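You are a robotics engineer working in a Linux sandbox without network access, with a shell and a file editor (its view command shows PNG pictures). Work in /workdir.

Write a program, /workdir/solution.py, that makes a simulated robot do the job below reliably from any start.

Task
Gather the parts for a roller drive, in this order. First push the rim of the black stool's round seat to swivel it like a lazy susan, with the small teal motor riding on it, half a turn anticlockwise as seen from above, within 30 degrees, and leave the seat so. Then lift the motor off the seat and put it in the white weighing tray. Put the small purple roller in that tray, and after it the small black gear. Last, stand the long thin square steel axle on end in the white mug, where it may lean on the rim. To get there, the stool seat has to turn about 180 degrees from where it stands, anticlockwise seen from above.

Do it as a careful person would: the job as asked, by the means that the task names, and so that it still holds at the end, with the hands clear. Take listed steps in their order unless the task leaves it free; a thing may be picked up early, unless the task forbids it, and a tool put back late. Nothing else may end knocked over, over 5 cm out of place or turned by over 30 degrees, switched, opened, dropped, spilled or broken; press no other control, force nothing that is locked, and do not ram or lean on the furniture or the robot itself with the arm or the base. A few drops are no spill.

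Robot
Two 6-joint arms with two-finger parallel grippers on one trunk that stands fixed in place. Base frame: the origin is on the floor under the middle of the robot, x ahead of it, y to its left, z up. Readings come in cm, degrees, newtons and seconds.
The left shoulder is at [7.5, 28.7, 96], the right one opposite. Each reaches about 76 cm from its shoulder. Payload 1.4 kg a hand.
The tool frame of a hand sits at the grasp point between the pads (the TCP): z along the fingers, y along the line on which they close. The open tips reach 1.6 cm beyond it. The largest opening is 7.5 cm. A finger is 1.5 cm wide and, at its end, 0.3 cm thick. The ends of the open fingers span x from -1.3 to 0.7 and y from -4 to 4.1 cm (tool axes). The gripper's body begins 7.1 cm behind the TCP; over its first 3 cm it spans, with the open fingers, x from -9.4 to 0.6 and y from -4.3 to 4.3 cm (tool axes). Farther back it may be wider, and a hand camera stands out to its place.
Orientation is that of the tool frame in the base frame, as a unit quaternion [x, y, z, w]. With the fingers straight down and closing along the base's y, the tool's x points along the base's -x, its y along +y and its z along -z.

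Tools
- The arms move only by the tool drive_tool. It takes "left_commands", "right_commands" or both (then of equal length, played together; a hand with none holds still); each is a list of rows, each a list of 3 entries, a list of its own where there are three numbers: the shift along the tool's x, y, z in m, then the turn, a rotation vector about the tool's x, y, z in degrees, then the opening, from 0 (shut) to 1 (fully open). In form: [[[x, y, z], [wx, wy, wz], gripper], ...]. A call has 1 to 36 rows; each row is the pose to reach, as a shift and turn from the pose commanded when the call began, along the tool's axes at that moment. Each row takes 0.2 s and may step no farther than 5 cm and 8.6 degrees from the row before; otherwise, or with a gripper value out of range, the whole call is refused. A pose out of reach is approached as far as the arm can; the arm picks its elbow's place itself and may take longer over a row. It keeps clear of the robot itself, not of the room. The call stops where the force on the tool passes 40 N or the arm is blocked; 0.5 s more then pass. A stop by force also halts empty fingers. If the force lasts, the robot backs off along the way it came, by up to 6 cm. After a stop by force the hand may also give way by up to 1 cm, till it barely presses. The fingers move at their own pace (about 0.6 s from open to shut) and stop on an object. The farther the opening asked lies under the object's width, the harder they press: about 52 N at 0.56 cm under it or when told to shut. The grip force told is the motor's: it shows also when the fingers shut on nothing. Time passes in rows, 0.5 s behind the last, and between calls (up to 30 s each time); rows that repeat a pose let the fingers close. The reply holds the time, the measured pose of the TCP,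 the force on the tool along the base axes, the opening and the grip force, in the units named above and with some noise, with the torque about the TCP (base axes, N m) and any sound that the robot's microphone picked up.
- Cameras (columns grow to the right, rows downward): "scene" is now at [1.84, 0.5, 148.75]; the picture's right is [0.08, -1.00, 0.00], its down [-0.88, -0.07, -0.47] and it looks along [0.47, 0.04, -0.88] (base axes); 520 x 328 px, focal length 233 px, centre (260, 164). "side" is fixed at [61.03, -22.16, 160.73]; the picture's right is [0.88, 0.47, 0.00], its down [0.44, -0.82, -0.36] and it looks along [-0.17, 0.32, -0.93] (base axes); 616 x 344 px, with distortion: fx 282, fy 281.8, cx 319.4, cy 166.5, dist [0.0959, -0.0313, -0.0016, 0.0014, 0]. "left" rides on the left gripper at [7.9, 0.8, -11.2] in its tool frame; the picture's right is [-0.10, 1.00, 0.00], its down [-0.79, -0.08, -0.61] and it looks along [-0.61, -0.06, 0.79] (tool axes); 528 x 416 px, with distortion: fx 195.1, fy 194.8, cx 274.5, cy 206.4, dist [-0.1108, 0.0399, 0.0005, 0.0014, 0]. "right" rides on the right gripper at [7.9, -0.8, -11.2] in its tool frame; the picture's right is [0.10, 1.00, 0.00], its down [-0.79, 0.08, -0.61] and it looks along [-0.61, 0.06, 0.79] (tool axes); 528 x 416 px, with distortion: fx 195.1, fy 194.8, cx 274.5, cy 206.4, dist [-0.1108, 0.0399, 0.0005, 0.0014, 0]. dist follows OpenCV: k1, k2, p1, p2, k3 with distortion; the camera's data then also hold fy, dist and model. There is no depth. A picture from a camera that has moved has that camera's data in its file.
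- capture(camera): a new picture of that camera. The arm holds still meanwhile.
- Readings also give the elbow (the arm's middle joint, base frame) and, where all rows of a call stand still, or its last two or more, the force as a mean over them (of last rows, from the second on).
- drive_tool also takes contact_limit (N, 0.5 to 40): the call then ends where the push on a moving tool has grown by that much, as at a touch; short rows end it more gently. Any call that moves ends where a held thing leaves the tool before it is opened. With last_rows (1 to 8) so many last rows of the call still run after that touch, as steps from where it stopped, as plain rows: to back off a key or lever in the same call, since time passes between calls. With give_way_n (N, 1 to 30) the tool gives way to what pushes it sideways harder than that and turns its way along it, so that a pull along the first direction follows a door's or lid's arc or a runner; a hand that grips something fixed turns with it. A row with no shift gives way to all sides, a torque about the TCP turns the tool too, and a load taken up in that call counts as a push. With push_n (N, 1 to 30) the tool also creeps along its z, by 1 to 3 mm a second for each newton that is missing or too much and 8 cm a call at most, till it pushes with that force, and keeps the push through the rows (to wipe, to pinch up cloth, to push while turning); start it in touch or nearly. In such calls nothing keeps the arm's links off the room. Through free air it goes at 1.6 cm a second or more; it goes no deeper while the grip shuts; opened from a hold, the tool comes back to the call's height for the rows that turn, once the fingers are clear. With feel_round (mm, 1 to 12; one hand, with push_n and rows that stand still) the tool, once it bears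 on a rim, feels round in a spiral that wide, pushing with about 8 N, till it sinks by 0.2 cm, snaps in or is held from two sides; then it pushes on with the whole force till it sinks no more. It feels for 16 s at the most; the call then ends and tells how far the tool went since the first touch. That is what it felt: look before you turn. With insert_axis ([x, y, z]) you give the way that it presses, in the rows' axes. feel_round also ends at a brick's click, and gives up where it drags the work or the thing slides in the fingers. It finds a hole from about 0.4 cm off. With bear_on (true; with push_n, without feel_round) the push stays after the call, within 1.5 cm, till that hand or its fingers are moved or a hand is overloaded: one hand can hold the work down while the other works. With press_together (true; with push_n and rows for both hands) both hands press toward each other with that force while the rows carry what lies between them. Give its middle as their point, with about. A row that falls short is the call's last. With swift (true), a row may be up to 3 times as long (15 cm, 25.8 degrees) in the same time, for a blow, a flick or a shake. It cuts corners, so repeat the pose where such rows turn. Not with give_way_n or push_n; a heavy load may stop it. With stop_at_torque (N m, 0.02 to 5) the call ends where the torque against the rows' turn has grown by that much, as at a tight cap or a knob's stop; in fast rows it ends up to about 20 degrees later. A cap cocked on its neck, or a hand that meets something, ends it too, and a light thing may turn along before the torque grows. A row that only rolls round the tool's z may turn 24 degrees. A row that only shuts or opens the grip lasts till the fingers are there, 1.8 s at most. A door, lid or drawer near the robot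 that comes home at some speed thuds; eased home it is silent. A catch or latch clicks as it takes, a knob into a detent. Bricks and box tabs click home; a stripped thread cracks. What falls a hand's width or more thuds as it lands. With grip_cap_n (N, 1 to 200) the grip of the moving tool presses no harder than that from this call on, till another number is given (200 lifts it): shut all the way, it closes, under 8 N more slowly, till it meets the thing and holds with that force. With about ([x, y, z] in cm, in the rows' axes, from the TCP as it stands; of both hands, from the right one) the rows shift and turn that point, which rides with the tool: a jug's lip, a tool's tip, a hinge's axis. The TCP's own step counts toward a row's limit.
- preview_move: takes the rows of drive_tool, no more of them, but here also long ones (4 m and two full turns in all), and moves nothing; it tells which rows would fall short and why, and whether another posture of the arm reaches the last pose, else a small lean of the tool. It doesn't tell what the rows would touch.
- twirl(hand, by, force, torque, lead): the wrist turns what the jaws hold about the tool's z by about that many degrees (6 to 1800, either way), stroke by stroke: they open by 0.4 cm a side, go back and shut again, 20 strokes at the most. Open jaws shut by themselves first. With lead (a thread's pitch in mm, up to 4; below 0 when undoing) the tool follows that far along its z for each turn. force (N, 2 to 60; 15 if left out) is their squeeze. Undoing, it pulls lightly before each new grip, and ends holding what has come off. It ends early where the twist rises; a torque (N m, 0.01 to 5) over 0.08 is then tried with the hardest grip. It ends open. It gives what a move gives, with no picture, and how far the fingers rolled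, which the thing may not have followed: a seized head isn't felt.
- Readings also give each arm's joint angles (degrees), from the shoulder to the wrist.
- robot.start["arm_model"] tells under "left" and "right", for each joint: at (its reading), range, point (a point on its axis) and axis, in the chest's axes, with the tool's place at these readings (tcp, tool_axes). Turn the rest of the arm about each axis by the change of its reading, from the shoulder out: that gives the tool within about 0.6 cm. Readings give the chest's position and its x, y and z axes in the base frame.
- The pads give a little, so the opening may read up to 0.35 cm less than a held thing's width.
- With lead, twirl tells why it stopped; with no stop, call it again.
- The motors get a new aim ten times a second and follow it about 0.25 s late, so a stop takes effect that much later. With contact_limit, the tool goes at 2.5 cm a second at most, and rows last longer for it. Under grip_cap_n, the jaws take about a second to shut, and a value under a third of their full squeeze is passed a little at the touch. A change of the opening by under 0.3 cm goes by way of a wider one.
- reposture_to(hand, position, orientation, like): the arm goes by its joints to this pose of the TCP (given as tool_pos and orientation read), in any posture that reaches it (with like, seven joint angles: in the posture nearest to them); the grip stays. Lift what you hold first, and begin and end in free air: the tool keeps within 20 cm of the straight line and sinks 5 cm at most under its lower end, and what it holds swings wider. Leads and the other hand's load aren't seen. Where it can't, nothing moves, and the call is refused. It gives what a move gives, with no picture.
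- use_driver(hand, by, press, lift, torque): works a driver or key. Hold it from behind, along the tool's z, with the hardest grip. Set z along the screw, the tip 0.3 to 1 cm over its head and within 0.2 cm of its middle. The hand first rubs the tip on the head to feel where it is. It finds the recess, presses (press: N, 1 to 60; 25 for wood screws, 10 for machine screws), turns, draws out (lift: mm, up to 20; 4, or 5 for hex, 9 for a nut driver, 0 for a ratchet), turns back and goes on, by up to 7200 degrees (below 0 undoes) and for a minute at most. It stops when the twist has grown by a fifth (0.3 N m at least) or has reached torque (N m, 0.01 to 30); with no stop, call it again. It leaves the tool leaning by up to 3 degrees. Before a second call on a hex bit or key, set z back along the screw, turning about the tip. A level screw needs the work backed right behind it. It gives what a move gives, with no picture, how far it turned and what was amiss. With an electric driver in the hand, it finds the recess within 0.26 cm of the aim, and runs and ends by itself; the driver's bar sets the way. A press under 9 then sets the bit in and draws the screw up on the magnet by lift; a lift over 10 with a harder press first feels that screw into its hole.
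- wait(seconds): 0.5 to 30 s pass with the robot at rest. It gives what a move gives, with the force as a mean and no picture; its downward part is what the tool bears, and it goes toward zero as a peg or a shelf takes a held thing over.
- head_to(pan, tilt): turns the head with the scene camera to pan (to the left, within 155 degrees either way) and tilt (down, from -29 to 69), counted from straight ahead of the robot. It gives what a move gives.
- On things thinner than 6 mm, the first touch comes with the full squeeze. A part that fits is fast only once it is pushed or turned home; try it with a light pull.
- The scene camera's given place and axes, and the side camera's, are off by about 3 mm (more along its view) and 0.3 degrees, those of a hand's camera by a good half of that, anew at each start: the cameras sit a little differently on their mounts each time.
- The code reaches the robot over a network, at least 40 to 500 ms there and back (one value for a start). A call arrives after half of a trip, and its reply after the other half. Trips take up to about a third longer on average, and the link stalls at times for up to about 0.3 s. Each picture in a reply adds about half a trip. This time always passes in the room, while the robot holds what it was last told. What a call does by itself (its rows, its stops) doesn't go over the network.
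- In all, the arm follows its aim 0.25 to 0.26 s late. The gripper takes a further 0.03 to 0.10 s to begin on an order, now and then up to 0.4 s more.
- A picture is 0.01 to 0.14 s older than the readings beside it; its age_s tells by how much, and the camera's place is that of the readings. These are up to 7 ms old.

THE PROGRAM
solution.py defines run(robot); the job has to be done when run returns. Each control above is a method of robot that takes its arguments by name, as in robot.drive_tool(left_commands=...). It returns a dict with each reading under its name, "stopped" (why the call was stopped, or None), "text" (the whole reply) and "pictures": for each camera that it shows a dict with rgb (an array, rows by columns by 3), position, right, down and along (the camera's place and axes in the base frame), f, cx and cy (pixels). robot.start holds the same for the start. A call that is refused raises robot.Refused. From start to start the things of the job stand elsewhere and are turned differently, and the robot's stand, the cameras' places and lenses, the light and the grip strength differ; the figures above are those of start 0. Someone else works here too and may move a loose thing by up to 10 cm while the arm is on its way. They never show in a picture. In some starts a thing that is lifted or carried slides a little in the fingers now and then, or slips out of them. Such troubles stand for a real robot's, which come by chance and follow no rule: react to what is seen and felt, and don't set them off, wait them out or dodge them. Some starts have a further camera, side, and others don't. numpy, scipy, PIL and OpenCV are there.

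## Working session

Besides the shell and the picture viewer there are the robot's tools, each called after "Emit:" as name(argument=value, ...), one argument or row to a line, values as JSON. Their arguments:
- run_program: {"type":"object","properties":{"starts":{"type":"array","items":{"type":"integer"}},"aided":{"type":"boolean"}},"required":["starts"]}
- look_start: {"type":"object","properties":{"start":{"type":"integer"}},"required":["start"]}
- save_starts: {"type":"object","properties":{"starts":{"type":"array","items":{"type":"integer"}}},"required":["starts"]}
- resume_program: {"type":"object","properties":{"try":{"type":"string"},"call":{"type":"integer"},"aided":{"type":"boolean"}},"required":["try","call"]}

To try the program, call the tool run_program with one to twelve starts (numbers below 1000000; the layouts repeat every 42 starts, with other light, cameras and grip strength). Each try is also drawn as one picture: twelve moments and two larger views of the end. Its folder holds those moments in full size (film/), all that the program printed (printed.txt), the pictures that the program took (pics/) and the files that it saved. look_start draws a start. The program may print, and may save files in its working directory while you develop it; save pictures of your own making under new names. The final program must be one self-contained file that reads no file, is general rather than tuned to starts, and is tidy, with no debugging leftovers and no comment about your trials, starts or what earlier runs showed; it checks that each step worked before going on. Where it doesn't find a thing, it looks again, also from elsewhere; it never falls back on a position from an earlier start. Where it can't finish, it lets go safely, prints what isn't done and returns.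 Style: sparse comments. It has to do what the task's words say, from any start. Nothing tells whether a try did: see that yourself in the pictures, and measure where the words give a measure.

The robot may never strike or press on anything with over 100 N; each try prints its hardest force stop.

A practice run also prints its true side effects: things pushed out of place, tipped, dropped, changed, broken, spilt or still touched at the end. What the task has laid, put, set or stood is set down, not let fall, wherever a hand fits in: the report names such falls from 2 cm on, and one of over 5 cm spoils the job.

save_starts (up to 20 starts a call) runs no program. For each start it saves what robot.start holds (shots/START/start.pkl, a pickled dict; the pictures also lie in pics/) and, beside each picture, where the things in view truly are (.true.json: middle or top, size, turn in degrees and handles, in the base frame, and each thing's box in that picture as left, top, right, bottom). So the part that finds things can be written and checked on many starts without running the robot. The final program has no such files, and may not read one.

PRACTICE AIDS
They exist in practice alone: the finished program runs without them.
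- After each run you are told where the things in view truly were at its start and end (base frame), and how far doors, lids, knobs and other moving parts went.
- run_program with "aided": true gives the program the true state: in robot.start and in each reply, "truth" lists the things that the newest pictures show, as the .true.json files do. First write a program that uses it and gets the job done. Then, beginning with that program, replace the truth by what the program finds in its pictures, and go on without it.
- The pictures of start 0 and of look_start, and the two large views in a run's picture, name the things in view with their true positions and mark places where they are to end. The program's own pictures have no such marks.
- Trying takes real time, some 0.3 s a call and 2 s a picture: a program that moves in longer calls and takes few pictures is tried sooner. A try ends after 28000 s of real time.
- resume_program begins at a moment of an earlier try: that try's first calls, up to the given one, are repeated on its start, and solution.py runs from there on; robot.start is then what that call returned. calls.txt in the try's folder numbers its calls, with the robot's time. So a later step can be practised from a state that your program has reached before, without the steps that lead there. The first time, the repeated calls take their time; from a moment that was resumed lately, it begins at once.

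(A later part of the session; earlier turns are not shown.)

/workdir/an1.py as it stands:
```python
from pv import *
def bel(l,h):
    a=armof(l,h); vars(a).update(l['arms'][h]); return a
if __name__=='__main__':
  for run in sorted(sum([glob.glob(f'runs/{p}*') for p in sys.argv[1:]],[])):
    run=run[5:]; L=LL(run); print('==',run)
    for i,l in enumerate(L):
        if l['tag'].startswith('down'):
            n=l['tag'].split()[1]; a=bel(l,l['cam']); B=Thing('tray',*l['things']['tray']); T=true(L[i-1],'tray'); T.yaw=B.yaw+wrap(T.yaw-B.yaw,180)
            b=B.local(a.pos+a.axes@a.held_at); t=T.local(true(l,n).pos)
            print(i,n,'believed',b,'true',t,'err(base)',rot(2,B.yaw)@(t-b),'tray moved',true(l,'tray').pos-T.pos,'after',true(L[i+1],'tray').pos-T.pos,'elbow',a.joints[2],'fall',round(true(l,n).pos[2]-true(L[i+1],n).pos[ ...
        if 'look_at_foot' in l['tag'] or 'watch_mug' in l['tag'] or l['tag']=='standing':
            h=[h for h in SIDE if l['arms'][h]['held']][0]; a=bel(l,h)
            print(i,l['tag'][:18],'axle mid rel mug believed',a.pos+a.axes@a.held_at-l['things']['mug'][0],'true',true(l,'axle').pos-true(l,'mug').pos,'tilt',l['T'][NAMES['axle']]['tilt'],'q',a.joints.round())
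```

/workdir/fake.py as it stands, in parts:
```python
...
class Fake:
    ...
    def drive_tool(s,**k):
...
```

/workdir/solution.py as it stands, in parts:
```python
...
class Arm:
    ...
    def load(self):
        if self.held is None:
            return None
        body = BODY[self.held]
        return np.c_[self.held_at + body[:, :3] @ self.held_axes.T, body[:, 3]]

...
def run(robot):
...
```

```bash
cd /workdir && cat src/c_view.py src/c_look.py
```

```text
# Pictures. Each cue is a field of complex numbers whose angle tells the direction across an edge or a line.
DARKER, BLUER, EDGE, BRIGHT_LINE, DARK_LINE = range(5)


def blur(image, sigma):
    return cv2.GaussianBlur(image, (0, 0), sigma) if sigma else image


def slope(image):
    dy, dx = np.gradient(image)
    return dx + 1j * dy


def saturate(field, power, floor=2.0):
    """Scales a field to about one on clear edges and to little in the grain."""
    energy = (np.abs(field) ** (2 / power)).astype(np.float32)
    return field / (1.8 * blur(energy, 1.5) + floor * np.median(energy) + 1e-3) ** (power / 2)


def aligned(old, new, mask):
    """The old picture, moved by the little that the camera has drifted."""
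    greys = [rgb.mean(2).astype(np.uint8) for rgb in (old, new)]
    corners = cv2.goodFeaturesToTrack(greys[0], 150, 0.01, 8, mask=mask)
    if corners is None or len(corners) < 10:
        return old
    drift, _ = cv2.estimateAffine2D(corners, cv2.calcOpticalFlowPyrLK(*greys, corners, None)[0], ransacReprojThreshold=0.7)
    return old if drift is None else cv2.warpAffine(old, drift, mask.shape[::-1], flags=cv2.INTER_CUBIC, borderMode=cv2.BORDER_REPLICATE)


class View:
    """A picture with its camera, the parts of it that the robot hides, and its cues."""

    def __init__(self, picture):
        self.rgb = np.asarray(picture["rgb"], np.float32)
        self.pos = np.array(picture["position"], float)
        self.axes = np.array([picture["right"], picture["down"], picture["along"]], float).T
        self.focal = np.array([picture["f"], picture.get("fy") or picture["f"]])
        self.middle = np.array([picture["cx"], picture["cy"]]) - 0.5
        self.dist = np.zeros(5) if picture.get("dist") is None else np.array(picture["dist"], float)
        self.open = np.ones(self.rgb.shape[:2], np.uint8)
        self.fields = {}

    def project(self, p):
        """Pixels as column + i row."""
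        x, y, z = np.moveaxis(((p - self.pos) @ self.axes).astype(np.float32), -1, 0)
        z = np.maximum(z, 0.25 * np.hypot(x, y) + 1e-6)
        x, y = x / z, y / z
        if self.dist.any():
            k1, k2, p1, p2, k3 = self.dist.tolist()
            r2 = x * x + y * y
            k = 1 + r2 * (k1 + r2 * (k2 + r2 * k3)) + 2 * (p1 * y + p2 * x)
            x, y = x * k + p2 * r2, y * k + p1 * r2
        (fx, fy), (cx, cy) = self.focal.tolist(), self.middle.tolist()
        return cx + fx * x + 1j * (cy + fy * y)

    def hull(self, p):
        pixels, mask = self.project(p).ravel(), np.zeros_like(self.open)
        return cv2.fillConvexPoly(mask, cv2.convexHull(np.c_[pixels.real, pixels.imag].round().astype(np.int32)), 1)

    def hide(self, centres, radii, as_one=False):
        ahead = (centres - self.pos) @ self.axes[:, 2] > radii
        centres, radii = centres[ahead], radii[ahead]
        across = unit(np.cross(centres - self.pos, self.axes[:, 1]))
        frames = np.stack([across, unit(np.cross(centres - self.pos, across))], 1)
        rims = centres[:, None] + radii[:, None, None] * (ring(1, 12)[:, :2] @ frames)
        for rim in [rims] if as_one and rims.size else rims:
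            self.open &= 1 - self.hull(rim)

    def but(self, **changes):
        view = copy.copy(self)
        vars(view).update(changes, fields={})
        return view

    def within(self, p):
        return self.but(open=self.open & self.hull(p))

    def without(self, p):
        p = p[(p - self.pos) @ self.axes[:, 2] > 0.3]
        return self.but(open=self.open & (1 - self.hull(p))) if len(p) else self

    def news(self, before):
        """A view that is dark where this one differs from an earlier one by more than light and shade."""
        old, new = hinge(aligned(before.rgb, self.rgb, self.open & before.open)) + 5, self.rgb + 5
        light = cv2.medianBlur(np.clip(128 * new / old + 0.5, 0, 255).astype(np.uint8), 17) / np.float32(128)
        change = norm(blur(new - old * light, 0.7))
        grey = 200 / (1 + (change / (8 + 3 * np.median(change))) ** 2)
        return self.but(rgb=np.dstack([grey] * 3).astype(np.float32), open=self.open & before.open)

    @staticmethod
    def sample(image, pixels):
        pixels = np.atleast_2d(pixels)
        return cv2.remap(image, pixels.real.astype(np.float32), pixels.imag.astype(np.float32), cv2.INTER_LINEAR)

    def colours(self, p):
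        return self.sample(self.rgb, self.project(p)).reshape(p.shape)

    def shows(self, p):
        return self.sample(self.open, self.project(p)).reshape(p.shape[:-1]) > 0

    def cue(self, kind):
        grey = blur(self.rgb.mean(2), 0.8)
        red, _, blue = np.moveaxis(blur(self.rgb, 1.1), 2, 0)
        tint = 200 * (blue - red) / (blue + red + 100)
        if kind == DARKER:
            return saturate(slope(grey), 1)
        if kind == BLUER:
            return saturate(-slope(tint), 1)
        if kind == EDGE:
            return saturate(slope(grey) ** 2 + slope(2 * tint) ** 2, 2)
        dx, dy = slope(slope(grey).real), slope(slope(grey).imag)
        bend, sign = dx + 1j * dy, 1 if kind == DARK_LINE else -1
        return saturate(sign * bend, 1) * np.clip(sign * (dx.real + dy.imag) / (np.abs(bend) + 1e-6), 0, 1)

    def field(self, kind, sigma):
        if (kind, sigma) not in self.fields:
            if sigma:
                gain = np.hypot(1, sigma / 1.4)
                field = blur(self.field(kind, 0), sigma) * np.float32([gain, gain, 1])
            else:
                cue = self.cue(kind) * self.open
                field = np.dstack([cue.real, cue.imag, self.open]).astype(np.float32)
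            self.fields[kind, sigma] = field
        return self.fields[kind, sigma]


def ring(radius, count=20, z=0.0):
    return at_height(radius * heading(np.arange(count) * 360 / count), z)


def oblong(x0, x1, width, z=0.0):
    return np.array([[x0, -width / 2, z], [x1, -width / 2, z], [x1, width / 2, z], [x0, width / 2, z]])


def pieces(start, end, left, right, spacing):
    """An edge between two faces, cut into short pieces: middle, direction and the faces' normals."""
    count = max(1, int(round(norm(end - start) / spacing)))
    step = (end - start) / count
    return [(start + (k + 0.5) * step, step, left, right) for k in range(count)]


def loop(corners, spacing, normal=UP):
    """The border of a patch, seen whenever the patch faces the camera."""
    return [piece for a, b in zip(corners, np.roll(corners, -1, 0)) for piece in pieces(a, b, normal, 0 * UP, spacing)]


def prism(corners, low, high, spacing):
    """The edges of an upright prism, seen where they lie on its silhouette."""
    after = np.roll(corners, -1, 0)
    sides = unit(np.cross(after - corners, UP))
    edges = []
    for a, b, side, next_side in zip(corners, after, sides, np.roll(sides, -1, 0)):
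        edges += pieces(a + high * UP, b + high * UP, UP, side, spacing)
        edges += pieces(a + low * UP, b + low * UP, side, -UP, spacing)
        edges += pieces(b + low * UP, b + high * UP, side, next_side, spacing)
    return edges


class Outline:
    """How a thing looks: groups of edge pieces, each with the weights of the cues expected along it."""

    def __init__(self, *groups):
        self.groups = [(np.array(edges).transpose(1, 0, 2), cues) for edges, cues in groups]
        self.radius = max(norm(edges[0]).max() for edges, _ in self.groups)

    def score(self, view, pos, axes, sigma=0.0):
        """Near one for a clear match and near nought for none, for each of the poses."""
        to_base = np.swapaxes(axes, -1, -2)
        eye = (view.pos - pos)[:, None] @ axes
        total = length = 0.0
        for (points, steps, left, right), cues in self.groups:
            side = (eye[:, 0] @ left.T > (points * left).sum(1)) * np.float32(1) - (eye[:, 0] @ right.T > (points * right).sum(1))
            seen = side.any(0)
            a, b = (view.project(pos[:, None] + (points + k * steps)[seen] @ to_base) for k in (-0.5, 0.5))
            outward = 1j * (b - a) * side[:, seen]
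            size = np.minimum(np.abs(outward), 40)
            outward /= np.abs(outward) + 1e-6
            for kind, weight in cues.items():
                found = view.sample(view.field(kind, sigma), (a + b) / 2) if seen.any() else np.zeros(a.shape + (3,))
                across = outward if kind in (DARKER, BLUER) else outward ** 2
                total += weight * (size * (found[..., 0] * across.real + found[..., 1] * across.imag)).sum(1)
                length += abs(weight) * (size * (0.25 + 0.75 * found[..., 2])).sum(1)
        return total / (length + 1e-6)


def climb(score, pos, axes, moves, sigmas, tries=40, keep=4):
    """Improves several poses by ever smaller random moves (rows of shift and turn, each about a pixel). Best first."""
    rng = np.random.default_rng(0)
    for k, sigma in enumerate(sigmas):
        size = 1.2 * sigma if sigma else 0.12 * (len(sigmas) - k + 1)
        twist = rng.normal(size=(len(pos), tries, len(moves))) * rng.uniform(0.2, 1.3, (tries, 1)) * size @ moves
        twist[:, 0] = 0
        new_pos = (pos[:, None] + twist[..., :3]).reshape(-1, 3)
        new_axes = turn(twist[..., 3:].reshape(-1, 3)) @ np.repeat(axes, tries, 0)
        scores = score(new_pos, new_axes, sigma)
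        best = scores.reshape(-1, tries).argmax(1) + tries * np.arange(len(pos))
        best = best[np.argsort(-scores[best])][:max(keep, int(0.85 * len(best)))]
        pos, axes = new_pos[best], new_axes[best]
    return scores[best], pos, axes


def peaks(scores, spots, apart, count):
    found = []
    while len(found) < count and scores.max() > -np.inf:
        found.append(np.argmax(scores))
        scores = np.where(norm(spots - spots[found[-1]]) < apart, -np.inf, scores)
    return found


def sweep(view, outline, spots, yaws=(0.0,), count=16):
    """The best matches of an upright outline near any of the spots, as (score, position, yaw)."""
    spots = spots[view.shows(spots)]
    if not len(spots):
        return []
    scores = np.array([np.concatenate([outline.score(view, part, rot(2, yaw), 1.2)
                                       for part in np.array_split(spots, len(spots) // 2000 + 1)]) for yaw in yaws])
    starts = peaks(scores.max(0), spots, 1.5, count)
    pixel = norm(spots[starts[0]] - view.pos) / view.focal[0]
    moves = pixel * np.array([[1, 0, 0, 0, 0, 0], [0, 1, 0, 0, 0, 0], [0, 0, 0, 0, 0, 70 / outline.radius * (len(yaws) > 1)]])
    scores, pos, axes = climb(lambda *pose: outline.score(view, *pose), spots[starts],
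                              rot(2, np.asarray(yaws)[scores.argmax(0)[starts]]), moves, [1.2, 1.2, 0.6, 0.6, 0, 0, 0], keep=count)
    return list(zip(scores, pos, bearing(axes[..., 0])))


def match_close(view, outline, pos, axes, tcp, leeway, free_yaw):
    """Score of a thing seen from a hand, and the shift and skew of the hand that explain where it shows."""
    def error(seen_pos, seen_axes):
        skew = axes @ np.swapaxes(seen_axes, -1, -2)
        return pos - tcp - (skew @ (seen_pos - tcp)[..., None])[..., 0], skew

    def score(seen_pos, seen_axes, sigma):
        shift, skew = error(seen_pos, seen_axes)
        doubt = norm(shift / leeway) ** 2 + norm(rotvec(skew) / [3 * leeway[2], 3 * leeway[2], 3 + free_yaw]) ** 2
        return outline.score(view, seen_pos, seen_axes, sigma) - doubt / 120

    far, sight = norm(pos - view.pos), unit(pos - view.pos)
    pixel = far / view.focal[0]
    across = unit(np.cross(view.axes[:, 1], sight))
    frame = np.array([across, np.cross(sight, across), sight])
    span = max(3.6, 0.16 * far)
    steps = np.arange(-span, span + pixel, 3 * pixel)
    spots = pos + np.transpose(combos(steps, steps, [-1.5, 0, 1.5])) @ frame
    turned = rot(2, np.unique([-free_yaw, 0, free_yaw])) @ axes
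    scores = np.array([score(spots, a, 2.4) for a in turned])
    starts = peaks(scores.max(0), spots, 7 * pixel, 12)
    moves = np.zeros((6, 6))
    moves[:3, :3] = frame * pixel * np.array([[1], [1], [far / outline.radius]])
    moves[3:, 3:] = np.eye(3) * min(70 * pixel / outline.radius, 1.5)
    _, seen_pos, seen_axes = climb(score, spots[starts], turned[scores.argmax(0)[starts]], moves,
                                   [2.4] * 4 + [1.2] * 6 + [0.6] * 4 + [0] * 4, tries=60, keep=3)
    return (outline.score(view, seen_pos[:1], seen_axes[:1])[0], *error(seen_pos[0], seen_axes[0]))


def block(size, spacing):
    return prism(oblong(-size[0] / 2, size[0] / 2, size[1]), -size[2] / 2, size[2] / 2, spacing)


def girdle(corners, spacing):
    """A level line round a prism, seen on the sides that face the camera."""
    return [piece for a, b in zip(corners, np.roll(corners, -1, 0)) for piece in pieces(a, b, np.cross(b - a, UP), 0 * UP, spacing)]


def stripe(x0, x1):
    return pieces(heading(0.0) * x0, heading(0.0) * x1, UP, 0 * UP, 0.7)


def handle_edges():
    angles = np.radians(np.linspace(-90, 90, 9))
    bow = np.c_[4.2 + 3.0 * np.cos(angles), 0 * angles, 0.3 + 3.1 * np.sin(angles)]
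    return [piece for a, b in zip(bow, bow[1:]) for piece in pieces(a, b, unit([0.6, 0, 1]), 0 * UP, 2)]


MOTOR_EDGES = ([piece for piece in prism(oblong(-3.1, 2.3, 3.57), -1.64, 1.58, 0.8) if piece[0][0] < 2.29]
               + [piece for piece in prism(oblong(2.3, 3.1, 3.88), -1.65, 1.65, 0.8) if piece[0][0] > 2.31])
AXLE_TOP = loop(oblong(-AXLE_LENGTH / 2, AXLE_LENGTH / 2, 0.64, 0.32), 0.8)
OUTLINES = {
    "seat": Outline((prism(ring(SEAT_RADIUS, 40), -1.0, 2.3, 3), {DARKER: 1})),
    "bench": Outline((loop(oblong(0, 1, 110), 2)[-55:], {DARKER: -1}), (loop(oblong(0, 1, 110, -BENCH_THICK), 2)[-55:], {EDGE: 0.6})),
    "far tray": Outline((block(TRAY, 1.5), {EDGE: 0.5, BLUER: 0.5}), (loop(oblong(-6.13, 6.13, 9.26, 2.25), 1.2), {BRIGHT_LINE: 1.3})),
    "motor": Outline((MOTOR_EDGES, {EDGE: 0.8, BLUER: 0.2}),
                     (loop(oblong(-3.1, 2.3, 3.57, 1.58), 0.8), {EDGE: 0.3, BLUER: 0.2}),
                     (loop(oblong(2.3, 3.1, 3.88, 1.65), 0.8), {DARKER: -0.5}),
                     (loop(oblong(-1.27, 0.55, 2.69, 1.58), 0.6), {DARKER: -1.5})),
    "roller": Outline((prism(ring(1.16, 16), -0.87, 0.87, 0.7), {DARKER: 1})),
    "gear": Outline((prism(ring(1.96), -0.56, 0.56, 0.7), {DARKER: 1})),
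    "axle": Outline((AXLE_TOP, {BLUER: 1}), ([piece for piece in AXLE_TOP if piece[1][1]], {BLUER: 2}),
                    ([piece for piece in block([AXLE_LENGTH, 0.64, 0.64], 0.8) if piece[1][1]], {DARKER: 3})),
    "axle end": Outline((stripe(0.5, 10), {DARK_LINE: 1}), (stripe(10, 19.5), {DARK_LINE: 0.3}), (stripe(-3.5, -1), {DARK_LINE: -1.5}),
                        (loop(oblong(0, 10, 1.3), 0.7), {BLUER: 0.4}), (loop(oblong(0, 10, 0.6), 0.7)[-1:], {DARKER: 6})),
    "tray": Outline((block(TRAY, 1.2), {EDGE: 0.6, BLUER: 0.4}),
                    (loop(oblong(-6.13, 6.13, 9.26, 2.25), 1.2), {BRIGHT_LINE: 0.8}),
                    (loop(oblong(-6.0, 6.0, 9.0, 2.25), 1.2), {DARKER: 0.5}),
                    (girdle(oblong(-6.25, 6.25, 9.5, -2.0), 1.2), {DARK_LINE: 0.5})),
    "mug": Outline((prism(ring(RADIUS["mug"]), -4.75, 4.75, 2.4), {EDGE: 0.5}), (loop(ring(3.4, z=4.75), 2), {DARKER: 1}),
                   (loop(ring(3.75, z=4.75), 2), {BRIGHT_LINE: 1})),
    "handle": Outline((handle_edges(), {BRIGHT_LINE: 1})),
}
```

```bash
cd /workdir && cat src/c_spot.py; cat mv.py; cat lv.py; ls runs | tail -20; ls runs/013_start54
```

```text
def grid(xs, ys, z=0.0):
    return np.stack(np.broadcast_arrays(np.asarray(xs)[:, None], np.asarray(ys), z), -1)


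def disc(centre, radius, step):
    steps = np.arange(-radius, radius + step, step)
    spots = grid(steps, steps).reshape(-1, 3)
    return centre + spots[norm(spots) <= radius]


def best_of(options, least):
    score, thing = max(options, key=lambda option: option[0], default=(0, None))
    return thing if score > least else None


def tone(view, inside, around):
    """Brightness and purpleness of some points against those around."""
    red, green, blue = view.colours(inside).mean(0) / (np.percentile(view.colours(around), 70, axis=0) + 1)
    return (red + green + blue) / 3, (red + blue) / 2 - green


def pale(view, spots, radius):
    """The spots whose near side is mostly about as bright as the bench."""
    spots = spots[view.shows(spots)]
    if not len(spots):
        return spots
    near = spots + radius * unit((view.pos - spots) * [1, 1, 0]) - 1.5 * UP
    grey = view.colours(near[:, None] + ring(radius, 10)).mean(-1)
    return spots[np.mean(grey > 0.55 * np.percentile(grey, 65), 1) > 0.65]


def spot_seat(view):
    spots = grid(np.arange(10, 85, 1.2), np.arange(-70, 70, 1.2), SEAT_Z - 3.2).reshape(-1, 3)
    return next((pos for score, pos, _ in sweep(view, OUTLINES["seat"], spots) if score > 0.48), None)


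def spot_bench(view, seat):
    """Direction of the bench and distance of its front edge, which runs somewhere near the seat."""
    def score(yaw, beyond, sigma):
        return OUTLINES["bench"].score(view, at_height(seat, BENCH_Z) + beyond[:, None] * heading(yaw), rot(2, yaw), sigma)

    yaws, beyonds = combos(np.arange(-80, 80, 1), np.arange(-12, 25, 0.7))
    i = np.argmax(score(yaws, beyonds, 1.2))
    yaws, beyonds = combos(yaws[i] + np.arange(-1.5, 1.6, 0.15), beyonds[i] + np.arange(-1.5, 1.6, 0.1))
    scores = score(yaws, beyonds, 0)
    i = np.argmax(scores)
    return (yaws[i], seat @ heading(yaws[i]) + beyonds[i]) if scores[i] > 0.5 else None


def spot_tray(view, spots):
    for score, pos, yaw in sweep(view, OUTLINES["far tray"], pale(view, spots, 3.0), np.arange(0, 180, 10))[:1]:
        if score > 0.35:
            return Thing("tray", pos, yaw)


def spot_mug(view, spots):
    for score, pos, _ in sweep(view, OUTLINES["mug"], pale(view, spots, 2.5))[:1]:
        if score > 0.52:
            behind = bearing(pos - view.pos)
            yaws = behind + np.arange(40, 321, 2)
            scores = OUTLINES["handle"].score(view.without(pos + ring(4.4, z=4.75)), np.tile(pos, (len(yaws), 1)), rot(2, yaws))
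            return Thing("mug", pos, yaws[np.argmax(scores)] if scores.max() > 0.27 else behind)


def spot_motor(view, spots):
    for score, pos, yaw in sweep(view, OUTLINES["motor"], spots, np.arange(0, 360, 20))[:1]:
        if score > 0.42:
            return Thing("motor", pos, yaw)


def spot_wheel(view, spots, name):
    radius = RADIUS[name]
    options = []
    for score, pos, _ in sweep(view, OUTLINES[name], spots):
        bright, purple = tone(view, disc(pos, 0.85 * radius, 0.25), pos + ring(radius + 2))
        if (purple > 0.008 and purple + bright / 10 > 0.05) if name == "roller" else (purple < 0.02 and bright < 0.42):
            options.append((score, Thing(name, pos)))
    return best_of(options, 0.8)


def spot_axle(view, spots):
    spots = spots[norm(view.sample(view.field(DARK_LINE, 0), view.project(spots))[0, :, :2]) > 0.5]
    options = []
    for score, end, yaw in sweep(view, OUTLINES["axle end"], spots, np.arange(0, 360, 5), count=30):
        axle = Thing("axle", end + AXLE_LENGTH / 2 * heading(yaw), yaw)
        colours = view.colours(axle.place(grid(np.linspace(-9.5, 9.5, 30), [-2, -0.9, 0, 0.9, 2])))
        colours /= np.percentile(colours[:, ::4], 75, axis=(0, 1)) + 1
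        grey = colours.mean(-1)
        broken, crowded = np.mean(grey[:, 2] > 0.9), np.mean(grey[:8, ::4] < 0.75)
        tinted = np.mean(np.ptp(colours[:, 1:4], axis=-1).max(1) > 0.25)
        options.append((score - broken - 0.3 * crowded - 0.5 * tinted, axle))
    return best_of(options, 0.43)


def spot_bottle(view, spots):
    """A bottle on any of the spots, known by its small yellow cap."""
    red, green, blue = np.moveaxis(view.rgb / np.median(view.colours(spots), 0), 2, 0)
    yellow = (np.minimum(red, 1.2 * green) - blue > 0.4) & (view.open > 0)
    _, _, stats, middles = cv2.connectedComponentsWithStats(cv2.dilate(yellow.astype(np.uint8), np.ones((3, 3))))
    caps = at_height(spots, BENCH_Z + HEIGHT["bottle"] - 0.6)
    pixels = view.project(caps)
    for (_, _, width, height, _), (column, row) in zip(stats[1:], middles[1:]):
        miss = np.abs(pixels - column - 1j * row)
        cap = caps[np.argmin(miss)]
        size = (np.array([width, height]) - 2) * ((cap - view.pos) @ view.axes[:, 2]) / view.focal
        if miss.min() < 2 and 2.4 < size.min() and size.max() < 4.6:
            return Thing("bottle", at_height(cap, BENCH_Z + HEIGHT["bottle"] / 2))


def spot_in_tray(view, tray, name, others):
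    """A part in the tray by its colour, however it lies."""
    view = view.within(tray.place(oblong(-5.9, 5.9, 8.8, TRAY[2] / 2)))
    for thing in others:
        view = view.without(thing.corners(0.1))
    if not view.open.any():
        return None
    red, green, blue = np.moveaxis(blur(view.rgb, 1) / np.percentile(view.rgb[view.open > 0], 65, axis=0), 2, 0)
    grey = (red + green + blue) / 3
    purple, teal = (red + blue) / 2 - green > 0.065 * (grey + 0.3), (green + blue) / 2 - red > 0.1 * (grey + 0.3)
    patch = {"motor": teal & ~purple, "roller": purple, "gear": (grey < 0.52) & ~purple & ~teal}[name]
    room, z = TRAY[:2] / 2 - GRIP_WIDTH[name] / 2, TRAY_FLOOR + (HEIGHT[name] - TRAY[2]) / 2
    spots = tray.place(grid(*(np.arange(-r, r, 0.3) for r in room), z).reshape(-1, 3))
    body = view.project(spots[:, None] + disc(0 * UP, GRIP_WIDTH[name] / 2, 0.25))
    fill = view.sample(((1.3 * patch - 0.3) * view.open).astype(np.float32), body).mean(1)
    print("    in tray", name, round(fill.max(), 2))  # DEBUG
    if fill.max() > 0.1:
        return (name == "motor" and spot_motor(view, spots)) or Thing(name, spots[fill > 0.9 * fill.max()].mean(0))


def pointing(way):
    z = unit(way)
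    y = unit(np.cross(z, [1.0, 0, 0]))
    return np.stack([np.cross(y, z), y, z], -1)


def streak(news, start, way, reach):
    """How clearly each stretch of a line shows as a new thin streak, from nought to one."""
    p = start[:, None] + reach[:, None] * way[:, None]
    aside = unit(np.cross(way, start - news.pos))[:, None] * (0.5 + 2 * norm(p - news.pos)[..., None] / news.focal[0])
    left, right, *middle = (news.colours(p + k * aside)[..., 0] for k in (-1, 1, -0.25, 0.25))
    return (np.minimum(left, right) - np.mean(middle, 0)) / 200 * news.shows(p)


def match_hanging(views, foot, top):
    """The scores in each view of a rod that is expected from foot to top, its foot and its way down."""
    def seen(news, feet, axes):
        along = streak(news, feet, axes[..., 2], np.arange(-3.75, 12, 0.5))
        return (along[:, 8:] @ np.linspace(1.5, 0.5, 24) - along[:, :8].sum(1)) / 24

    def score(feet, axes, _=0):
        doubt = norm((feet - foot) / 3) ** 2 + norm((feet + norm(top - foot) * axes[..., 2] - top) / [1.5, 1.5, 4]) ** 2
        return sum(seen(news, feet, axes) for news in views) - doubt / 20

    rng = np.random.default_rng(0)
    feet = foot + rng.normal(size=(12000, 3)) * [2.5, 2.5, 1.8]
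    axes = pointing(top + rng.normal(size=feet.shape) * 1.3 - feet)
    starts = peaks(score(feet, axes), feet, 0.8, 20)
    _, feet, axes = climb(score, feet[starts], axes[starts], np.diag([0.3, 0.3, 0.5, 1.5, 1.5, 0]), [1.2] * 6 + [0.6] * 3 + [0] * 3)
    return [seen(news, feet[:1], axes[:1])[0] for news in views], feet[0], -axes[0, :, 2]


def standing_score(news, mug):
    """How clearly a rod shows that sticks out of the mug."""
    spot, aside, lean = combos(np.arange(0, 360, 6), np.arange(-40, 41, 10), np.arange(2, 40, 2))
    start, way = mug.pos + HEIGHT["mug"] / 2 * UP + 3 * heading(spot), (rot(2, spot + aside) @ rot(1, lean))[..., 2]
    broadside = norm(np.cross(way, unit(start - news.pos))) > 0.35
    return (streak(news, start, way, np.arange(0, 8, 0.5)).mean(1) * broadside).max()


SPOTTERS = {"tray": spot_tray, "mug": spot_mug, "motor": spot_motor, "axle": spot_axle, "bottle": spot_bottle,
            "roller": lambda view, spots: spot_wheel(view, spots, "roller"),
            "gear": lambda view, spots: spot_wheel(view, spots, "gear")}


class Clutter:
    """What else is on the bench, as a solid: taken to be low beside the job's things and tall farther off."""

    def __init__(self, view, corner, yaw):
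        self.corner, self.axes = corner, rot(2, yaw)
        self.spots = corner + grid(np.arange(56.0), np.arange(180.0)) @ self.axes.T
        colours, shown = view.colours(self.spots), view.shows(self.spots)
        colours = colours / np.median(colours[shown], 0)
        odd = shown & ((colours.mean(-1) < 0.55) | (np.ptp(colours, axis=-1) > 0.2))
        self.heights, self.field = 30.0 * ndimage.binary_opening(odd, np.ones((2, 2))), None

    def leave_out(self, view, thing):
        itself = view.sample(view.hull(thing.corners(0.7)), view.project(self.spots))
        away = thing.distance(at_height(self.spots, thing.pos[2])) if thing.name != "bottle" else np.inf
        self.heights, self.field = np.minimum(self.heights * (1 - itself), CLUTTER_HEIGHT + hinge(away - 16)), None

    def __call__(self, p):
        if self.field is None:
            self.field = ndimage.distance_transform_edt(np.arange(40) >= self.heights[..., None]) - 0.7
        cells = (p - self.corner) @ self.axes
        within = np.clip(cells, 0, np.array(self.field.shape) - 1)
        return ndimage.map_coordinates(self.field, np.moveaxis(within, -1, 0), order=1) + norm(cells - within)


from an1 import *
run,h,a,b=sys.argv[1],sys.argv[2],int(sys.argv[3]),int(sys.argv[4])
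for m in pickle.load(open(f'runs/{run}/moves.pkl','rb')):
    if a<=m['n']<=b:
        A=bel(m,h); k=m['k'].get(h+'_commands'); goal=A.aim[0]+A.aim[1]@k[-1][0]*100+A.shift if k else None
        print(m['n'],[t for t in m['tag'] if t not in('drive','run_through','line')][:3],'pos',A.pos,'cmd',goal,'F',m['r'][h+'_contact_force'],'w',A.width,'q',A.joints.round())
import pickle,sys,cv2,numpy as np
from mont import mont
def LL(run): return pickle.load(open(f'runs/{run}/log.pkl','rb'))
if __name__=='__main__':
    L=LL(sys.argv[1]); cols=int(sys.argv[2]); sc=float(sys.argv[3]); idx=[int(a) for a in sys.argv[4:]]
    mont([L[i]['pic']['rgb'][:,:,::-1].copy() for i in idx],'v/m.png',cols,sc,[f"{i} {L[i]['cam']} {L[i]['tag']}" for i in idx])
009_start13
010_start13
011_start1
011_start13
012_start0
012_start1
012_start13
012_start14
013_start44
013_start45
013_start47
013_start54
013_start64
013_start65
013_start67
013_start69
013_start76
013_start77
013_start79
013_start81
calls.txt
film
film.png
log.pkl
moves.pkl
out.txt
pics
printed.txt
solution.py
```

```bash
cd /workdir && cat runs/013_start54/out.txt | cut -c1-220 | head -90; head -5 runs/013_start54/calls.txt | cut -c1-300
```

```text
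  spot tray [78.01  6.91 76.25] err [ 0.11 -0.59  0.05] -1 pic 1 call 6 
  spot mug [58.09 16.7  78.75] err [ 0.03 -0.37  0.05] 42 pic 1 call 6 
  spot motor [53.34  2.15 51.15] err [ 0.14 -0.35  0.05] 1 pic 1 call 6 
  spot axle [ 71.87 -25.47  74.3 ] err [-0.23 -0.47  0.  ] 0 pic 1 call 6 
  spot bottle [62.21 29.34 84.8 ] 0 pic 1 call 6
  spot roller [ 59.33 -14.3   75.  ] err [ 0.23 -0.5   0.  ] -0 pic 1 call 6 
  spot gear [60.02 -7.01 74.65] err [ 0.02 -0.41  0.05] 0 pic 1 call 6 
  right tw 0 185.0..250.0 touch 16.1 end 16.1 z 47.3 droop [0. 0. 0.] F [-8.8, -2.2, 9.3] [-3.3, -2.4, 3.1]
  spot motor [46.26  1.81 51.15] err [ 0.06 -0.39  0.05] -1 pic 2 call 15 
stroke 51 extra -1 off 0.3 total 50
  left tw 0 112.5..162.5 touch 16.7 end 16.4 z 47.5 droop [-0.44  0.05 -0.4 ] F [-3.3, 8.0, 11.1] [-2.9, 3.9, 6.4]
  spot motor [42.33 -2.54 51.15] err [-0.07 -0.44  0.05] 1 pic 3 call 29 
stroke 43 extra -1 off 0.1 total 93
  left tw 0 112.5..162.5 touch 16.4 end 16.1 z 48.2 droop [0. 0. 0.] F [-5.9, 9.2, 14.5] [-8.1, 5.3, 13.4]
  spot motor [43.09 -9.87 51.15] err [-0.01 -0.47  0.05] -1 pic 4 call 40 
stroke 46 extra 5 off 0.5 total 144
  left tw 0 115.0..157.5 touch 16.9 end 16.6 z 47.5 droop [-0.37  0.04 -0.43] F [-5.6, 8.4, 13.4] [-3.5, 4.4, 6.6]
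  spot motor [ 46.74 -13.03  51.15] err [ 0.04 -0.53  0.05] -2 pic 5 call 49 
stroke 35 extra -2 off 0.3 total 177
  spot motor [ 46.73 -13.04  51.15] err [ 0.03 -0.54  0.05] -1 pic 6 call 50 
pick motor left cost 5.0 way [-150.85   37.2    20.99   -0.12] q [-42. 101.  45.   1. -27.  67.]
  close motor left 0.69 shift [ 0.1  -0.08  0.28] skew [-2.1  0.6  0.4]
  close motor left 0.67 shift [ 0.13  0.11 -0.02] skew [ 0.1 -0.1  0.3]
  gripped motor w 3.97 obj [46.9, -12.7, 51.2] tilt 3 in read tool [ 0.94 -0.53  1.66] held_at None call 60 pic 9
  lifted motor w 3.84 obj [44.9, -8.4, 53.6] tilt 5 in read tool [ 0.87 -0.68  2.03] held_at [ 0.72 -0.    2.08] call 63 pic 10
tray plan motor cost 24.0 [-0.91  0.67  1.71 17.96  1.37 -2.72  3.01  3.08  3.56 -1.69] q [-19.  86.  30.  -9.   2.  -3.]
  face left [-8.59 48.43 -3.36 27.98] 2.4
  close tray left 0.48 shift [-0.7  -0.14  0.42] skew [-2.9 -2.  -1.2]
tray plan motor cost 27.3 [ 0.44  0.46  1.34 18.04  3.42 -8.55  3.71  3.28  3.74 -2.3 ] q [-19.  86.  30.  -5.   6.  -7.]
  close tray left 0.61 shift [-0.42 -0.28  0.28] skew [0.3 1.  0.7]
tray plan motor cost 27.7 [  0.67   0.41   1.09  18.73   2.35 -14.05   4.35   3.15   3.87  -2.39] q [-17.  87.  29.  -6.   3. -12.]
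set at [-0.65 -0.   -0.09]
  down motor w 3.75 obj [76.8, 7.4, 78.1] tilt 38 in read tool [ 0.68 -0.4   1.22] held_at [ 0.72 -0.    2.08] call 84 pic 13
  released motor w 4.56 obj [76.6, 7.4, 75.9] tilt 0 in read tool [5.75 0.22 4.22] held_at None call 88 pic 14
  face left [172.17 -38.86 -54.32  28.17] 2.3
  close tray left 0.82 shift [-0.66 -0.32  0.69] skew [-2.1 -1.5  0.4]
    in tray motor 0.52
  tray has motor err [0.13 0.02 0.  ] true local [ 0.92  0.93 -0.3 ] tilt 0
  spot roller [ 59.33 -14.29  75.  ] err [ 0.23 -0.49  0.  ] -0 pic 16 call 94 
pick roller left cost 1.2 way [-0.17 51.65  0.    0.  ] q [-40.  80.  39.   9.  -0.   0.]
  MOVED mug [-1.2   1.64 -0.3 ] 39.0 call 97
  MOVED bottle [1.  1.5 0. ] -8.0 call 97
  close roller left 0.69 shift [ 1.47 -0.18  0.56] skew [-1.8 -1.5  0.2]
  close roller left 0.74 shift [0.41 0.3  0.12] skew [-0.   0.8 -0.5]
    lower 0.2 at [ 5.48 40.33  4.2 ] moved -0.01 droop [0. 0. 0.] F [-6.0, 1.1, 10.8]
  MOVED mug [ 5.29 -0.64 -0.6 ] 34.0 call 104
  gripped roller w 0.0 obj [59.1, -13.8, 75.0] tilt 0 in read tool [-36.37  18.41  -3.34] held_at None call 104 pic 19
Setback: the fingers missed the roller
  MOVED mug [ 1.85  0.94 -0.7 ] -2.0 call 108
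  NOT SPOTTED mug False pic 20
  spot roller [ 59.33 -14.3   75.  ] err [ 0.23 -0.5   0.  ] -0 pic 20 call 108 
pick roller left cost 1.2 way [-0.31 51.77 -0.    0.  ] q [-40.  80.  40.   9.  -0.   0.]
  close roller left 0.59 shift [ 1.56 -5.13  1.3 ] skew [-6.5  0.   1.3]
  spot roller [ 59.33 -14.29  75.  ] err [ 0.23 -0.49  0.  ] -0 pic 22 call 113 
Setback: the roller did not show where it was expected
  NOT SPOTTED mug False pic 23
  spot roller [ 59.32 -14.29  75.  ] err [ 0.22 -0.49  0.  ] -0 pic 23 call 117 
pick roller left cost 1.2 way [ 1.13 51.67 -0.01  0.  ] q [-40.  80.  39.   9.   1.  -1.]
  close roller left 0.53 shift [-0.5  0.1  0.1] skew [ 1.   4.1 -0.6]
  spot roller [ 59.31 -14.3   75.  ] err [ 0.21 -0.5   0.  ] -0 pic 25 call 121 
Setback: the roller did not show where it was expected
  spot roller [ 59.33 -14.29  75.  ] err [ 0.23 -0.49  0.  ] -0 pic 26 call 122 
pick roller left cost 1.2 way [ 0.04 51.62  0.17  0.  ] q [-40.  80.  39.   9.   0.   0.]
  close roller left 0.67 shift [-0.21 -3.82  0.42] skew [-8.4 -3.1  0.3]
  close roller left 0.47 shift [-0.24 -0.08  0.04] skew [-0.7  0.9 -1.6]
  spot roller [ 59.31 -14.28  75.  ] err [ 0.21 -0.48  0.  ] -0 pic 29 call 127 
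Setback: the roller did not show where it was expected
  spot roller [ 59.32 -14.26  75.  ] err [ 0.22 -0.46  0.  ] -0 pic 30 call 128 
pick roller left cost 1.2 way [ 0.14 51.69 -0.01  0.  ] q [-40.  80.  40.   9.   0.  -0.]
  close roller left 0.41 shift [ 0.21 -0.52  0.63] skew [-2.3  0.8 -1.1]
  spot roller [ 59.31 -14.3   75.  ] err [ 0.21 -0.5   0.  ] -0 pic 32 call 131 
Setback: the roller did not show where it was expected
  spot roller [ 59.32 -14.28  75.  ] err [ 0.22 -0.48  0.  ] -0 pic 33 call 132 
pick roller left cost 1.2 way [-0.32 51.67 -0.07  0.  ] q [-40.  80.  40.   9.  -0.   0.]
  close roller left 0.48 shift [-0.39 -1.06  0.55] skew [-3.3 -0.9 -1.3]
  close roller left 0.64 shift [ 0.56 -1.85  0.63] skew [-5.4 -1.3  1. ]
  spot roller [ 59.33 -14.27  75.  ] err [ 0.23 -0.47  0.  ] -0 pic 36 call 137 
Setback: the roller did not show where it was expected
  spot roller [ 59.32 -14.3   75.  ] err [ 0.22 -0.5   0.  ] -0 pic 37 call 138 
pick roller left cost 1.2 way [ 0.7  51.67 -0.06  0.  ] q [-40.  80.  39.   9.   1.  -1.]
  close roller left 0.48 shift [-0.59 -0.82  0.57] skew [-4.1 -0.1 -0.5]
  close roller left 0.64 shift [ 0.33 -1.77  0.74] skew [-5.  -0.2  3.2]
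    lower 0.2 at [ 0.07 25.72 20.48] moved 0.62 droop [0. 0. 0.] F [-5.8, 1.8, -0.4]
    lower 1.0 at [ 0.61 25.81 20.37] moved 0.11 droop [0. 0. 0.] F [-5.7, 2.6, -1.1]
  gripped roller w 0.0 obj [59.1, -13.8, 75.0] tilt 0 in read tool [-26.45  12.29  18.49] held_at None call 148 pic 40
Setback: the fingers missed the roller
  spot roller [ 59.34 -14.28  75.  ] err [ 0.24 -0.48  0.  ] -0 pic 41 call 150 
pick roller left cost 1.2 way [-0.07 51.6  -0.01  0.  ] q [-40.  80.  39.   9.  -0.   0.]
  close roller left 0.40 shift [-0.64  2.37 -0.41] skew [ 5.1 -0.1 -0.9]
  spot roller [ 59.31 -14.28  75.  ] err [ 0.21 -0.48  0.  ] -0 pic 43 call 153 
1 4.1 s drive_tool
2 7.6 s drive_tool
3 8.9 s head_to
4 9.2 s capture
5 10.9 s head_to
```

```bash
cd /workdir && grep -n -B3 -A3 "caught" runs/013_start64/out.txt | cut -c1-200 | head -70; echo ======; grep -n -B4 "caught" runs/013_start77/out.txt | cut -c1-200 | head -60
```

```text
78-tray plan gear cost 55.2 [  4.62  -2.33   0.13  20.88  35.01 -83.37] q [-21.  79.  63. -31.  42. -86.]
79-    lower 0.2 at [ 1.27 -0.42  4.21] moved 0.05 droop [-0.08  0.2  -0.85] F [-7.2, 2.3, 7.2]
80-set at [ 1.27 -0.42  4.21]
81:Setback: the gear caught on the tray's rim
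82-tray plan gear cost 56.3 [  4.68  -1.85   0.09  20.52  35.26 -84.65] q [-22.  78.  64. -30.  41. -88.]
83-  face left [ 16.51  57.53 -67.79  26.52] 2.0
84-  MOVED mug [0.7  0.37 0.  ] 2.0 call 155
--
88-tray plan gear cost 54.6 [  4.6   -2.35   0.42  21.32  35.2  -83.08] q [-21.  79.  61. -29.  43. -86.]
89-    lower 0.2 at [ 1.17 -0.19  3.93] moved 0.06 droop [-0.1   0.37 -0.94] F [-7.1, 1.3, 6.7]
90-set at [ 1.17 -0.19  3.93]
91:Setback: the gear caught on the tray's rim
92-tray plan gear cost 54.8 [  4.55  -2.29   0.82  27.27  31.84 -91.9 ] q [-20.  75.  64. -20.  36. -95.]
93-  face left [ 14.15  53.04 -74.75  26.26] 1.8
94-  MOVED motor [0.6 0.  0. ] 0.0 call 165
--
99-tray plan gear cost 54.1 [  4.6   -2.35   0.43  21.52  35.46 -83.5 ] q [-21.  80.  58. -27.  43. -86.]
100-    lower 0.2 at [ 1.09 -0.26  3.88] moved 0.06 droop [-0.21  0.19 -0.83] F [-7.8, 1.3, 7.6]
101-set at [ 1.09 -0.26  3.88]
102:Setback: the gear caught on the tray's rim
103-tray plan gear cost 54.8 [  4.63  -2.23   0.36  21.44  34.75 -84.73] q [-21.  77.  64. -29.  40. -88.]
104-  face left [ 15.85  56.93 -67.83  26.53] 2.0
105-  close tray left 0.57 shift [-1.78  0.3  -0.71] skew [-0.3  2.  -0.5]
--
107-  close tray left 0.61 shift [ 0.1  -0.35  0.07] skew [-0.  -0.1 -0.8]
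108-tray plan gear cost 53.8 [  4.58  -2.35   0.5   23.39  34.99 -86.09] q [-21.  81.  55. -23.  42. -89.]
109-set at [ 1.2  -0.18  3.86]
110:Setback: the gear caught on the tray's rim
111-tray plan gear cost 55.3 [  4.67  -1.82   0.41  19.97  35.45 -83.31] q [-22.  78.  65. -31.  41. -86.]
112-  face left [ 16.28  57.7  -66.65  26.52] 2.0
113-  MOVED mug [0.6  0.27 0.  ] 2.0 call 185
--
117-tray plan gear cost 53.6 [  4.58  -2.35   0.46  23.21  34.69 -85.88] q [-20.  81.  54. -23.  41. -88.]
118-    lower 0.2 at [ 1.28 -0.23  3.9 ] moved 0.01 droop [ 0.21  0.27 -0.33] F [-8.3, 1.4, 6.7]
119-set at [ 1.28 -0.23  3.9 ]
120:Setback: the gear caught on the tray's rim
121-tray plan gear cost 54.1 [  4.58  -2.31   0.76  25.05  33.68 -88.91] q [-21.  76.  64. -23.  39. -92.]
122-  face left [ 15.68  54.55 -72.37  26.41] 1.8
123-  close tray left 0.62 shift [-2.26  0.29 -0.72] skew [-0.7  2.  -0.5]
--
126-tray plan gear cost 54.0 [  4.59  -2.35   0.49  22.85  35.   -85.17] q [-20.  82.  53. -22.  42. -87.]
127-    lower 0.2 at [ 1.1  -0.26  3.84] moved 0.05 droop [-0.05  0.26 -0.73] F [-8.0, 1.8, 7.1]
128-set at [ 1.1  -0.26  3.84]
129:Setback: the gear caught on the tray's rim
130-tray plan gear cost 55.1 [ 0.49 -2.59  3.28 18.71 11.97 15.33] q [-19.  88.  29.  -7.  16.  14.]
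131-  face left [-3.61 51.67 23.44 25.58] 1.7
132-  close tray left 0.68 shift [-2.71  0.06 -0.84] skew [-0.8  2.1 -0.1]
======
81-tray plan gear cost 65.8 [ -3.64   3.27   0.66  31.36   2.18 105.19] q [-20.  91.  29.   2.   6. 103.]
82-  close tray left 0.75 shift [-0.15  0.49  0.14] skew [-0.4 -0.6 -0.1]
83-tray plan gear cost 68.5 [ -2.32   3.29   0.62  33.08   1.76 109.48] q [-19.  90.  30.   4.   6. 108.]
84-set at [ 1.32 -0.38  3.66]
85:Setback: the gear caught on the tray's rim
--
89-tray plan gear cost 65.9 [ -3.56   3.29   0.61  31.     1.21 105.31] q [-20.  91.  29.   1.   4. 104.]
90-  close tray left 0.75 shift [-0.32  0.18  0.39] skew [-0.4 -0.5 -0.5]
91-tray plan gear cost 68.3 [ -2.06   3.3    0.87  32.12   0.92 108.22] q [-19.  89.  31.   3.   4. 107.]
92-set at [ 1.27 -0.27  3.48]
93:Setback: the gear caught on the tray's rim
--
97-tray plan gear cost 66.4 [ -2.32   3.29   0.83  33.08   1.45 109.22] q [-19.  89.  30.   4.   4. 109.]
98-  close tray left 0.75 shift [-0.42  0.17  0.39] skew [ 0.  -0.4 -0.4]
99-tray plan gear cost 69.1 [ -1.95   3.31   1.18  30.28   1.45 106.26] q [-19.  90.  30.   1.   4. 105.]
100-set at [ 1.19 -0.25  3.14]
101:Setback: the gear caught on the tray's rim
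--
105-tray plan gear cost 70.6 [ -2.     3.29   1.14  30.6   -1.01 106.02] q [-18.  91.  29.   1.   2. 106.]
106-  close tray left 0.73 shift [-0.39  0.08  0.02] skew [ 0.5 -0.7 -0.6]
107-tray plan gear cost 75.2 [ -2.12   3.3    1.8   27.33  -2.65 100.33] q [-18.  91.  29.  -1.  -0. 100.]
108-set at [ 0.76 -0.23  2.47]
109:Setback: the gear caught on the tray's rim
--
114-tray plan gear cost 72.8 [ -2.05   3.31   1.51  27.46  -0.41 101.65] q [-19.  91.  29.  -1.   3. 101.]
115-  close tray left 0.68 shift [-0.38 -0.03  0.4 ] skew [ 0.3 -0.1 -0.1]
116-tray plan gear cost 78.1 [-2.17  3.3   2.21 26.17 -4.06 98.57] q [-17.  91.  29.  -3.  -1.  98.]
117-set at [ 0.59 -0.16  2.04]
118:Setback: the gear caught on the tray's rim
--
122-tray plan gear cost 73.3 [ -2.08   3.29   1.66  29.83  -3.71 103.24] q [-17.  90.  29.   2.  -2. 104.]
123-  close tray left 0.70 shift [-0.29  0.14 -0.1 ] skew [ 0.8 -0.6 -0.4]
124-tray plan gear cost 76.6 [-2.15  3.3   2.05 26.63 -3.67 99.  ] q [-17.  90.  29.  -2.  -2.  98.]
125-set at [ 0.81 -0.22  2.22]
126:Setback: the gear caught on the tray's rim
--
130-tray plan gear cost 69.8 [ -2.05   3.31   1.15  29.53   0.17 104.59] q [-18.  91.  29.  -0.   2. 104.]
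131-  close tray left 0.69 shift [-0.42  0.29  0.26] skew [ 0.1 -0.6 -0.4]
132-tray plan gear cost 76.5 [-2.15  3.3   2.06 26.93 -4.19 99.44] q [-17.  90.  29.  -2.  -3.  99.]
133-set at [ 0.67 -0.23  2.3 ]
134:Setback: the gear caught on the tray's rim
--
138-tray plan gear cost 72.5 [ -2.11   3.32   1.68  27.14   0.26 101.49] q [-18.  91.  29.  -2.   2. 101.]
139-  close tray left 0.68 shift [-0.41  0.25  0.3 ] skew [ 0.2 -0.5 -0.4]
140-tray plan gear cost 79.9 [-2.21  3.3   2.42 25.51 -5.69 97.16] q [-17.  90.  29.  -3.  -5.  97.]
141-set at [ 0.67 -0.14  1.76]
142:Setback: the gear caught on the tray's rim
```

```bash
cd /workdir && cat an1.py; python3 mv.py 013_start54 left 76 99 | cut -c1-230; sed -n 84,98p runs/013_start54/calls.txt
```

```text
from pv import *
def bel(l,h):
    a=armof(l,h); vars(a).update(l['arms'][h]); return a
if __name__=='__main__':
  for run in sorted(sum([glob.glob(f'runs/{p}*') for p in sys.argv[1:]],[])):
    run=run[5:]; L=LL(run); print('==',run)
    for i,l in enumerate(L):
        if l['tag'].startswith('down'):
            n=l['tag'].split()[1]; a=bel(l,l['cam']); B=Thing('tray',*l['things']['tray']); T=true(L[i-1],'tray'); T.yaw=B.yaw+wrap(T.yaw-B.yaw,180)
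            b=B.local(a.pos+a.axes@a.held_at); t=T.local(true(l,n).pos)
            print(i,n,'believed',b,'true',t,'err(base)',rot(2,B.yaw)@(t-b),'tray moved',true(l,'tray').pos-T.pos,'after',true(L[i+1],'tray').pos-T.pos,'elbow',a.joints[2],'fall',round(true(l,n).pos[2]-true(L[i+1],n).pos[2],1))
        if 'look_at_foot' in l['tag'] or 'watch_mug' in l['tag'] or l['tag']=='standing':
            h=[h for h in SIDE if l['arms'][h]['held']][0]; a=bel(l,h)
            print(i,l['tag'][:18],'axle mid rel mug believed',a.pos+a.axes@a.held_at-l['things']['mug'][0],'true',true(l,'axle').pos-true(l,'mug').pos,'tilt',l['T'][NAMES['axle']]['tilt'],'q',a.joints.round())
76 ['settle', 'put_in_tray:motor', 'gather:motor'] pos [74.98  7.9  80.3 ] cmd [75.81  7.65 82.76] F [4.4, -1.7, -2.5] w 3.75 q [-17.  85.  30.  -2.   3. -12.]
77 ['settle', 'put_in_tray:motor', 'gather:motor'] pos [74.98  7.9  80.28] cmd [75.8   7.6  82.77] F [3.8, -0.8, -2.2] w 3.75 q [-17.  85.  30.  -2.   3. -12.]
78 ['settle', 'put_in_tray:motor', 'gather:motor'] pos [74.75  7.77 79.92] cmd [75.74  7.41 82.77] F [-11.0, 4.2, -0.3] w 3.75 q [-17.  86.  30.  -1.   4. -12.]
79 ['settle', 'put_in_tray:motor', 'gather:motor'] pos [74.95  7.78 80.13] cmd [75.71  7.43 81.81] F [-3.9, 1.2, 0.5] w 3.75 q [-17.  86.  29.  -1.   3. -12.]
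80 ['settle', 'put_in_tray:motor', 'gather:motor'] pos [74.94  7.73 80.13] cmd [75.67  7.35 81.61] F [-4.3, 1.5, -0.2] w 3.75 q [-17.  86.  30.  -2.   3. -12.]
81 ['settle', 'put_in_tray:motor', 'gather:motor'] pos [74.9   7.68 80.03] cmd [75.65  7.32 81.41] F [-4.8, 1.8, 1.8] w 3.75 q [-18.  86.  29.  -2.   4. -12.]
82 ['settle', 'put_in_tray:motor', 'gather:motor'] pos [74.93  7.63 79.93] cmd [75.65  7.34 81.3 ] F [5.0, -1.3, -2.0] w 3.75 q [-18.  86.  29.  -2.   4. -12.]
83 ['settle', 'put_in_tray:motor', 'gather:motor'] pos [74.96  7.69 79.83] cmd [75.67  7.39 81.29] F [-4.4, 1.9, 0.7] w 3.75 q [-17.  86.  29.  -2.   3. -12.]
85 ['set_grip', 'release', 'let_go:motor'] pos [74.66  7.85 79.52] cmd [75.67  7.39 81.29] F [-2.6, -0.1, 0.2] w 4.56 q [-17.  86.  30.  -1.   3. -12.]
86 ['put_in_tray:motor', 'gather:motor'] pos [75.05  7.67 80.47] cmd [74.66  7.85 85.83] F [1.1, -0.6, 0.5] w 4.56 q [-17.  91.  21.   8.   4. -12.]
87 ['put_in_tray:motor', 'gather:motor'] pos [74.14  8.11 83.5 ] cmd [73.33  8.32 88.13] F [-9.0, 2.3, -2.0] w 4.56 q [-17.  76.  40.  -3.   3. -12.]
89 ['follow', 'travel', 'go'] pos [66.79  5.16 82.88] cmd [66.33  5.63 87.89] F [-2.5, 0.8, 0.4] w 4.96 q [-28.  80.  22.  46.  11. 105.]
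90 ['follow', 'travel', 'go'] pos [67.09  5.95 83.36] cmd [66.48  6.57 88.17] F [1.8, -1.3, -0.5] w 4.96 q [-28.  80.  23.  47.  14. 110.]
92 ['follow', 'travel', 'park'] pos [67.97 14.25 90.58] cmd [ 35.82  48.   107.62] F [1.9, -0.2, -3.7] w 4.96 q [-21.  74.  21.  57.  15.  92.]
93 ['follow', 'travel', 'park'] pos [68.12 14.48 91.71] cmd [ 21.79  46.13 106.45] F [3.8, -0.9, -2.1] w 4.96 q [-21.  74.  21.  57.  15.  91.]
95 ['follow', 'travel', 'go'] pos [64.21 27.02 86.01] cmd [ 55.48 -10.59  79.66] F [-1.0, 2.5, 6.9] w 4.96 q [-11.  45.  89.   9.  17. 118.]
96 ['follow', 'travel', 'go'] pos [60.37 27.06 79.31] cmd [ 55.92 -11.44  79.26] F [-8.0, 2.5, 3.8] w 4.96 q [-12.  48.  92.  14.  15. 117.]
98 ['settle', 'pick:roller', 'gather:roller'] pos [62.13 26.73 79.7 ] cmd [ 57.13 -12.45  77.61] F [-7.0, 2.8, 5.2] w 4.96 q [-12.  49.  90.  14.  14. 117.]
84 195.7 s capture
85 197.8 s drive_tool
86 198.8 s drive_tool
87 200.3 s drive_tool
88 200.6 s capture
89 206.6 s drive_tool
90 207.7 s drive_tool
91 208.0 s capture
92 211.0 s drive_tool
93 212.0 s drive_tool
94 212.2 s capture
95 215.8 s drive_tool
96 216.8 s drive_tool
97 217.0 s capture
98 218.3 s drive_tool
```

```bash
cd /workdir && python3 - <<'E'
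import pickle
M={m['n']:m for m in pickle.load(open('runs/013_start54/moves.pkl','rb'))}
src="def run(robot):\n    print(sorted(robot.start.keys()))\n"
for n in (86,87,89):
    k=M[n]['k']
    src+=f"    k={k!r}\n    r=robot.preview_move(**k); print('PREVIEW',len(k['left_commands']),{{a:b for a,b in r.items() if a!='pictures'}})\n    r=robot.drive_tool(**k); print('DRIVE',sorted(r.keys()),r['stopped'],r['text'])\n"
open('solution.py','w').write(src)
E
```

```text
(no output)
```

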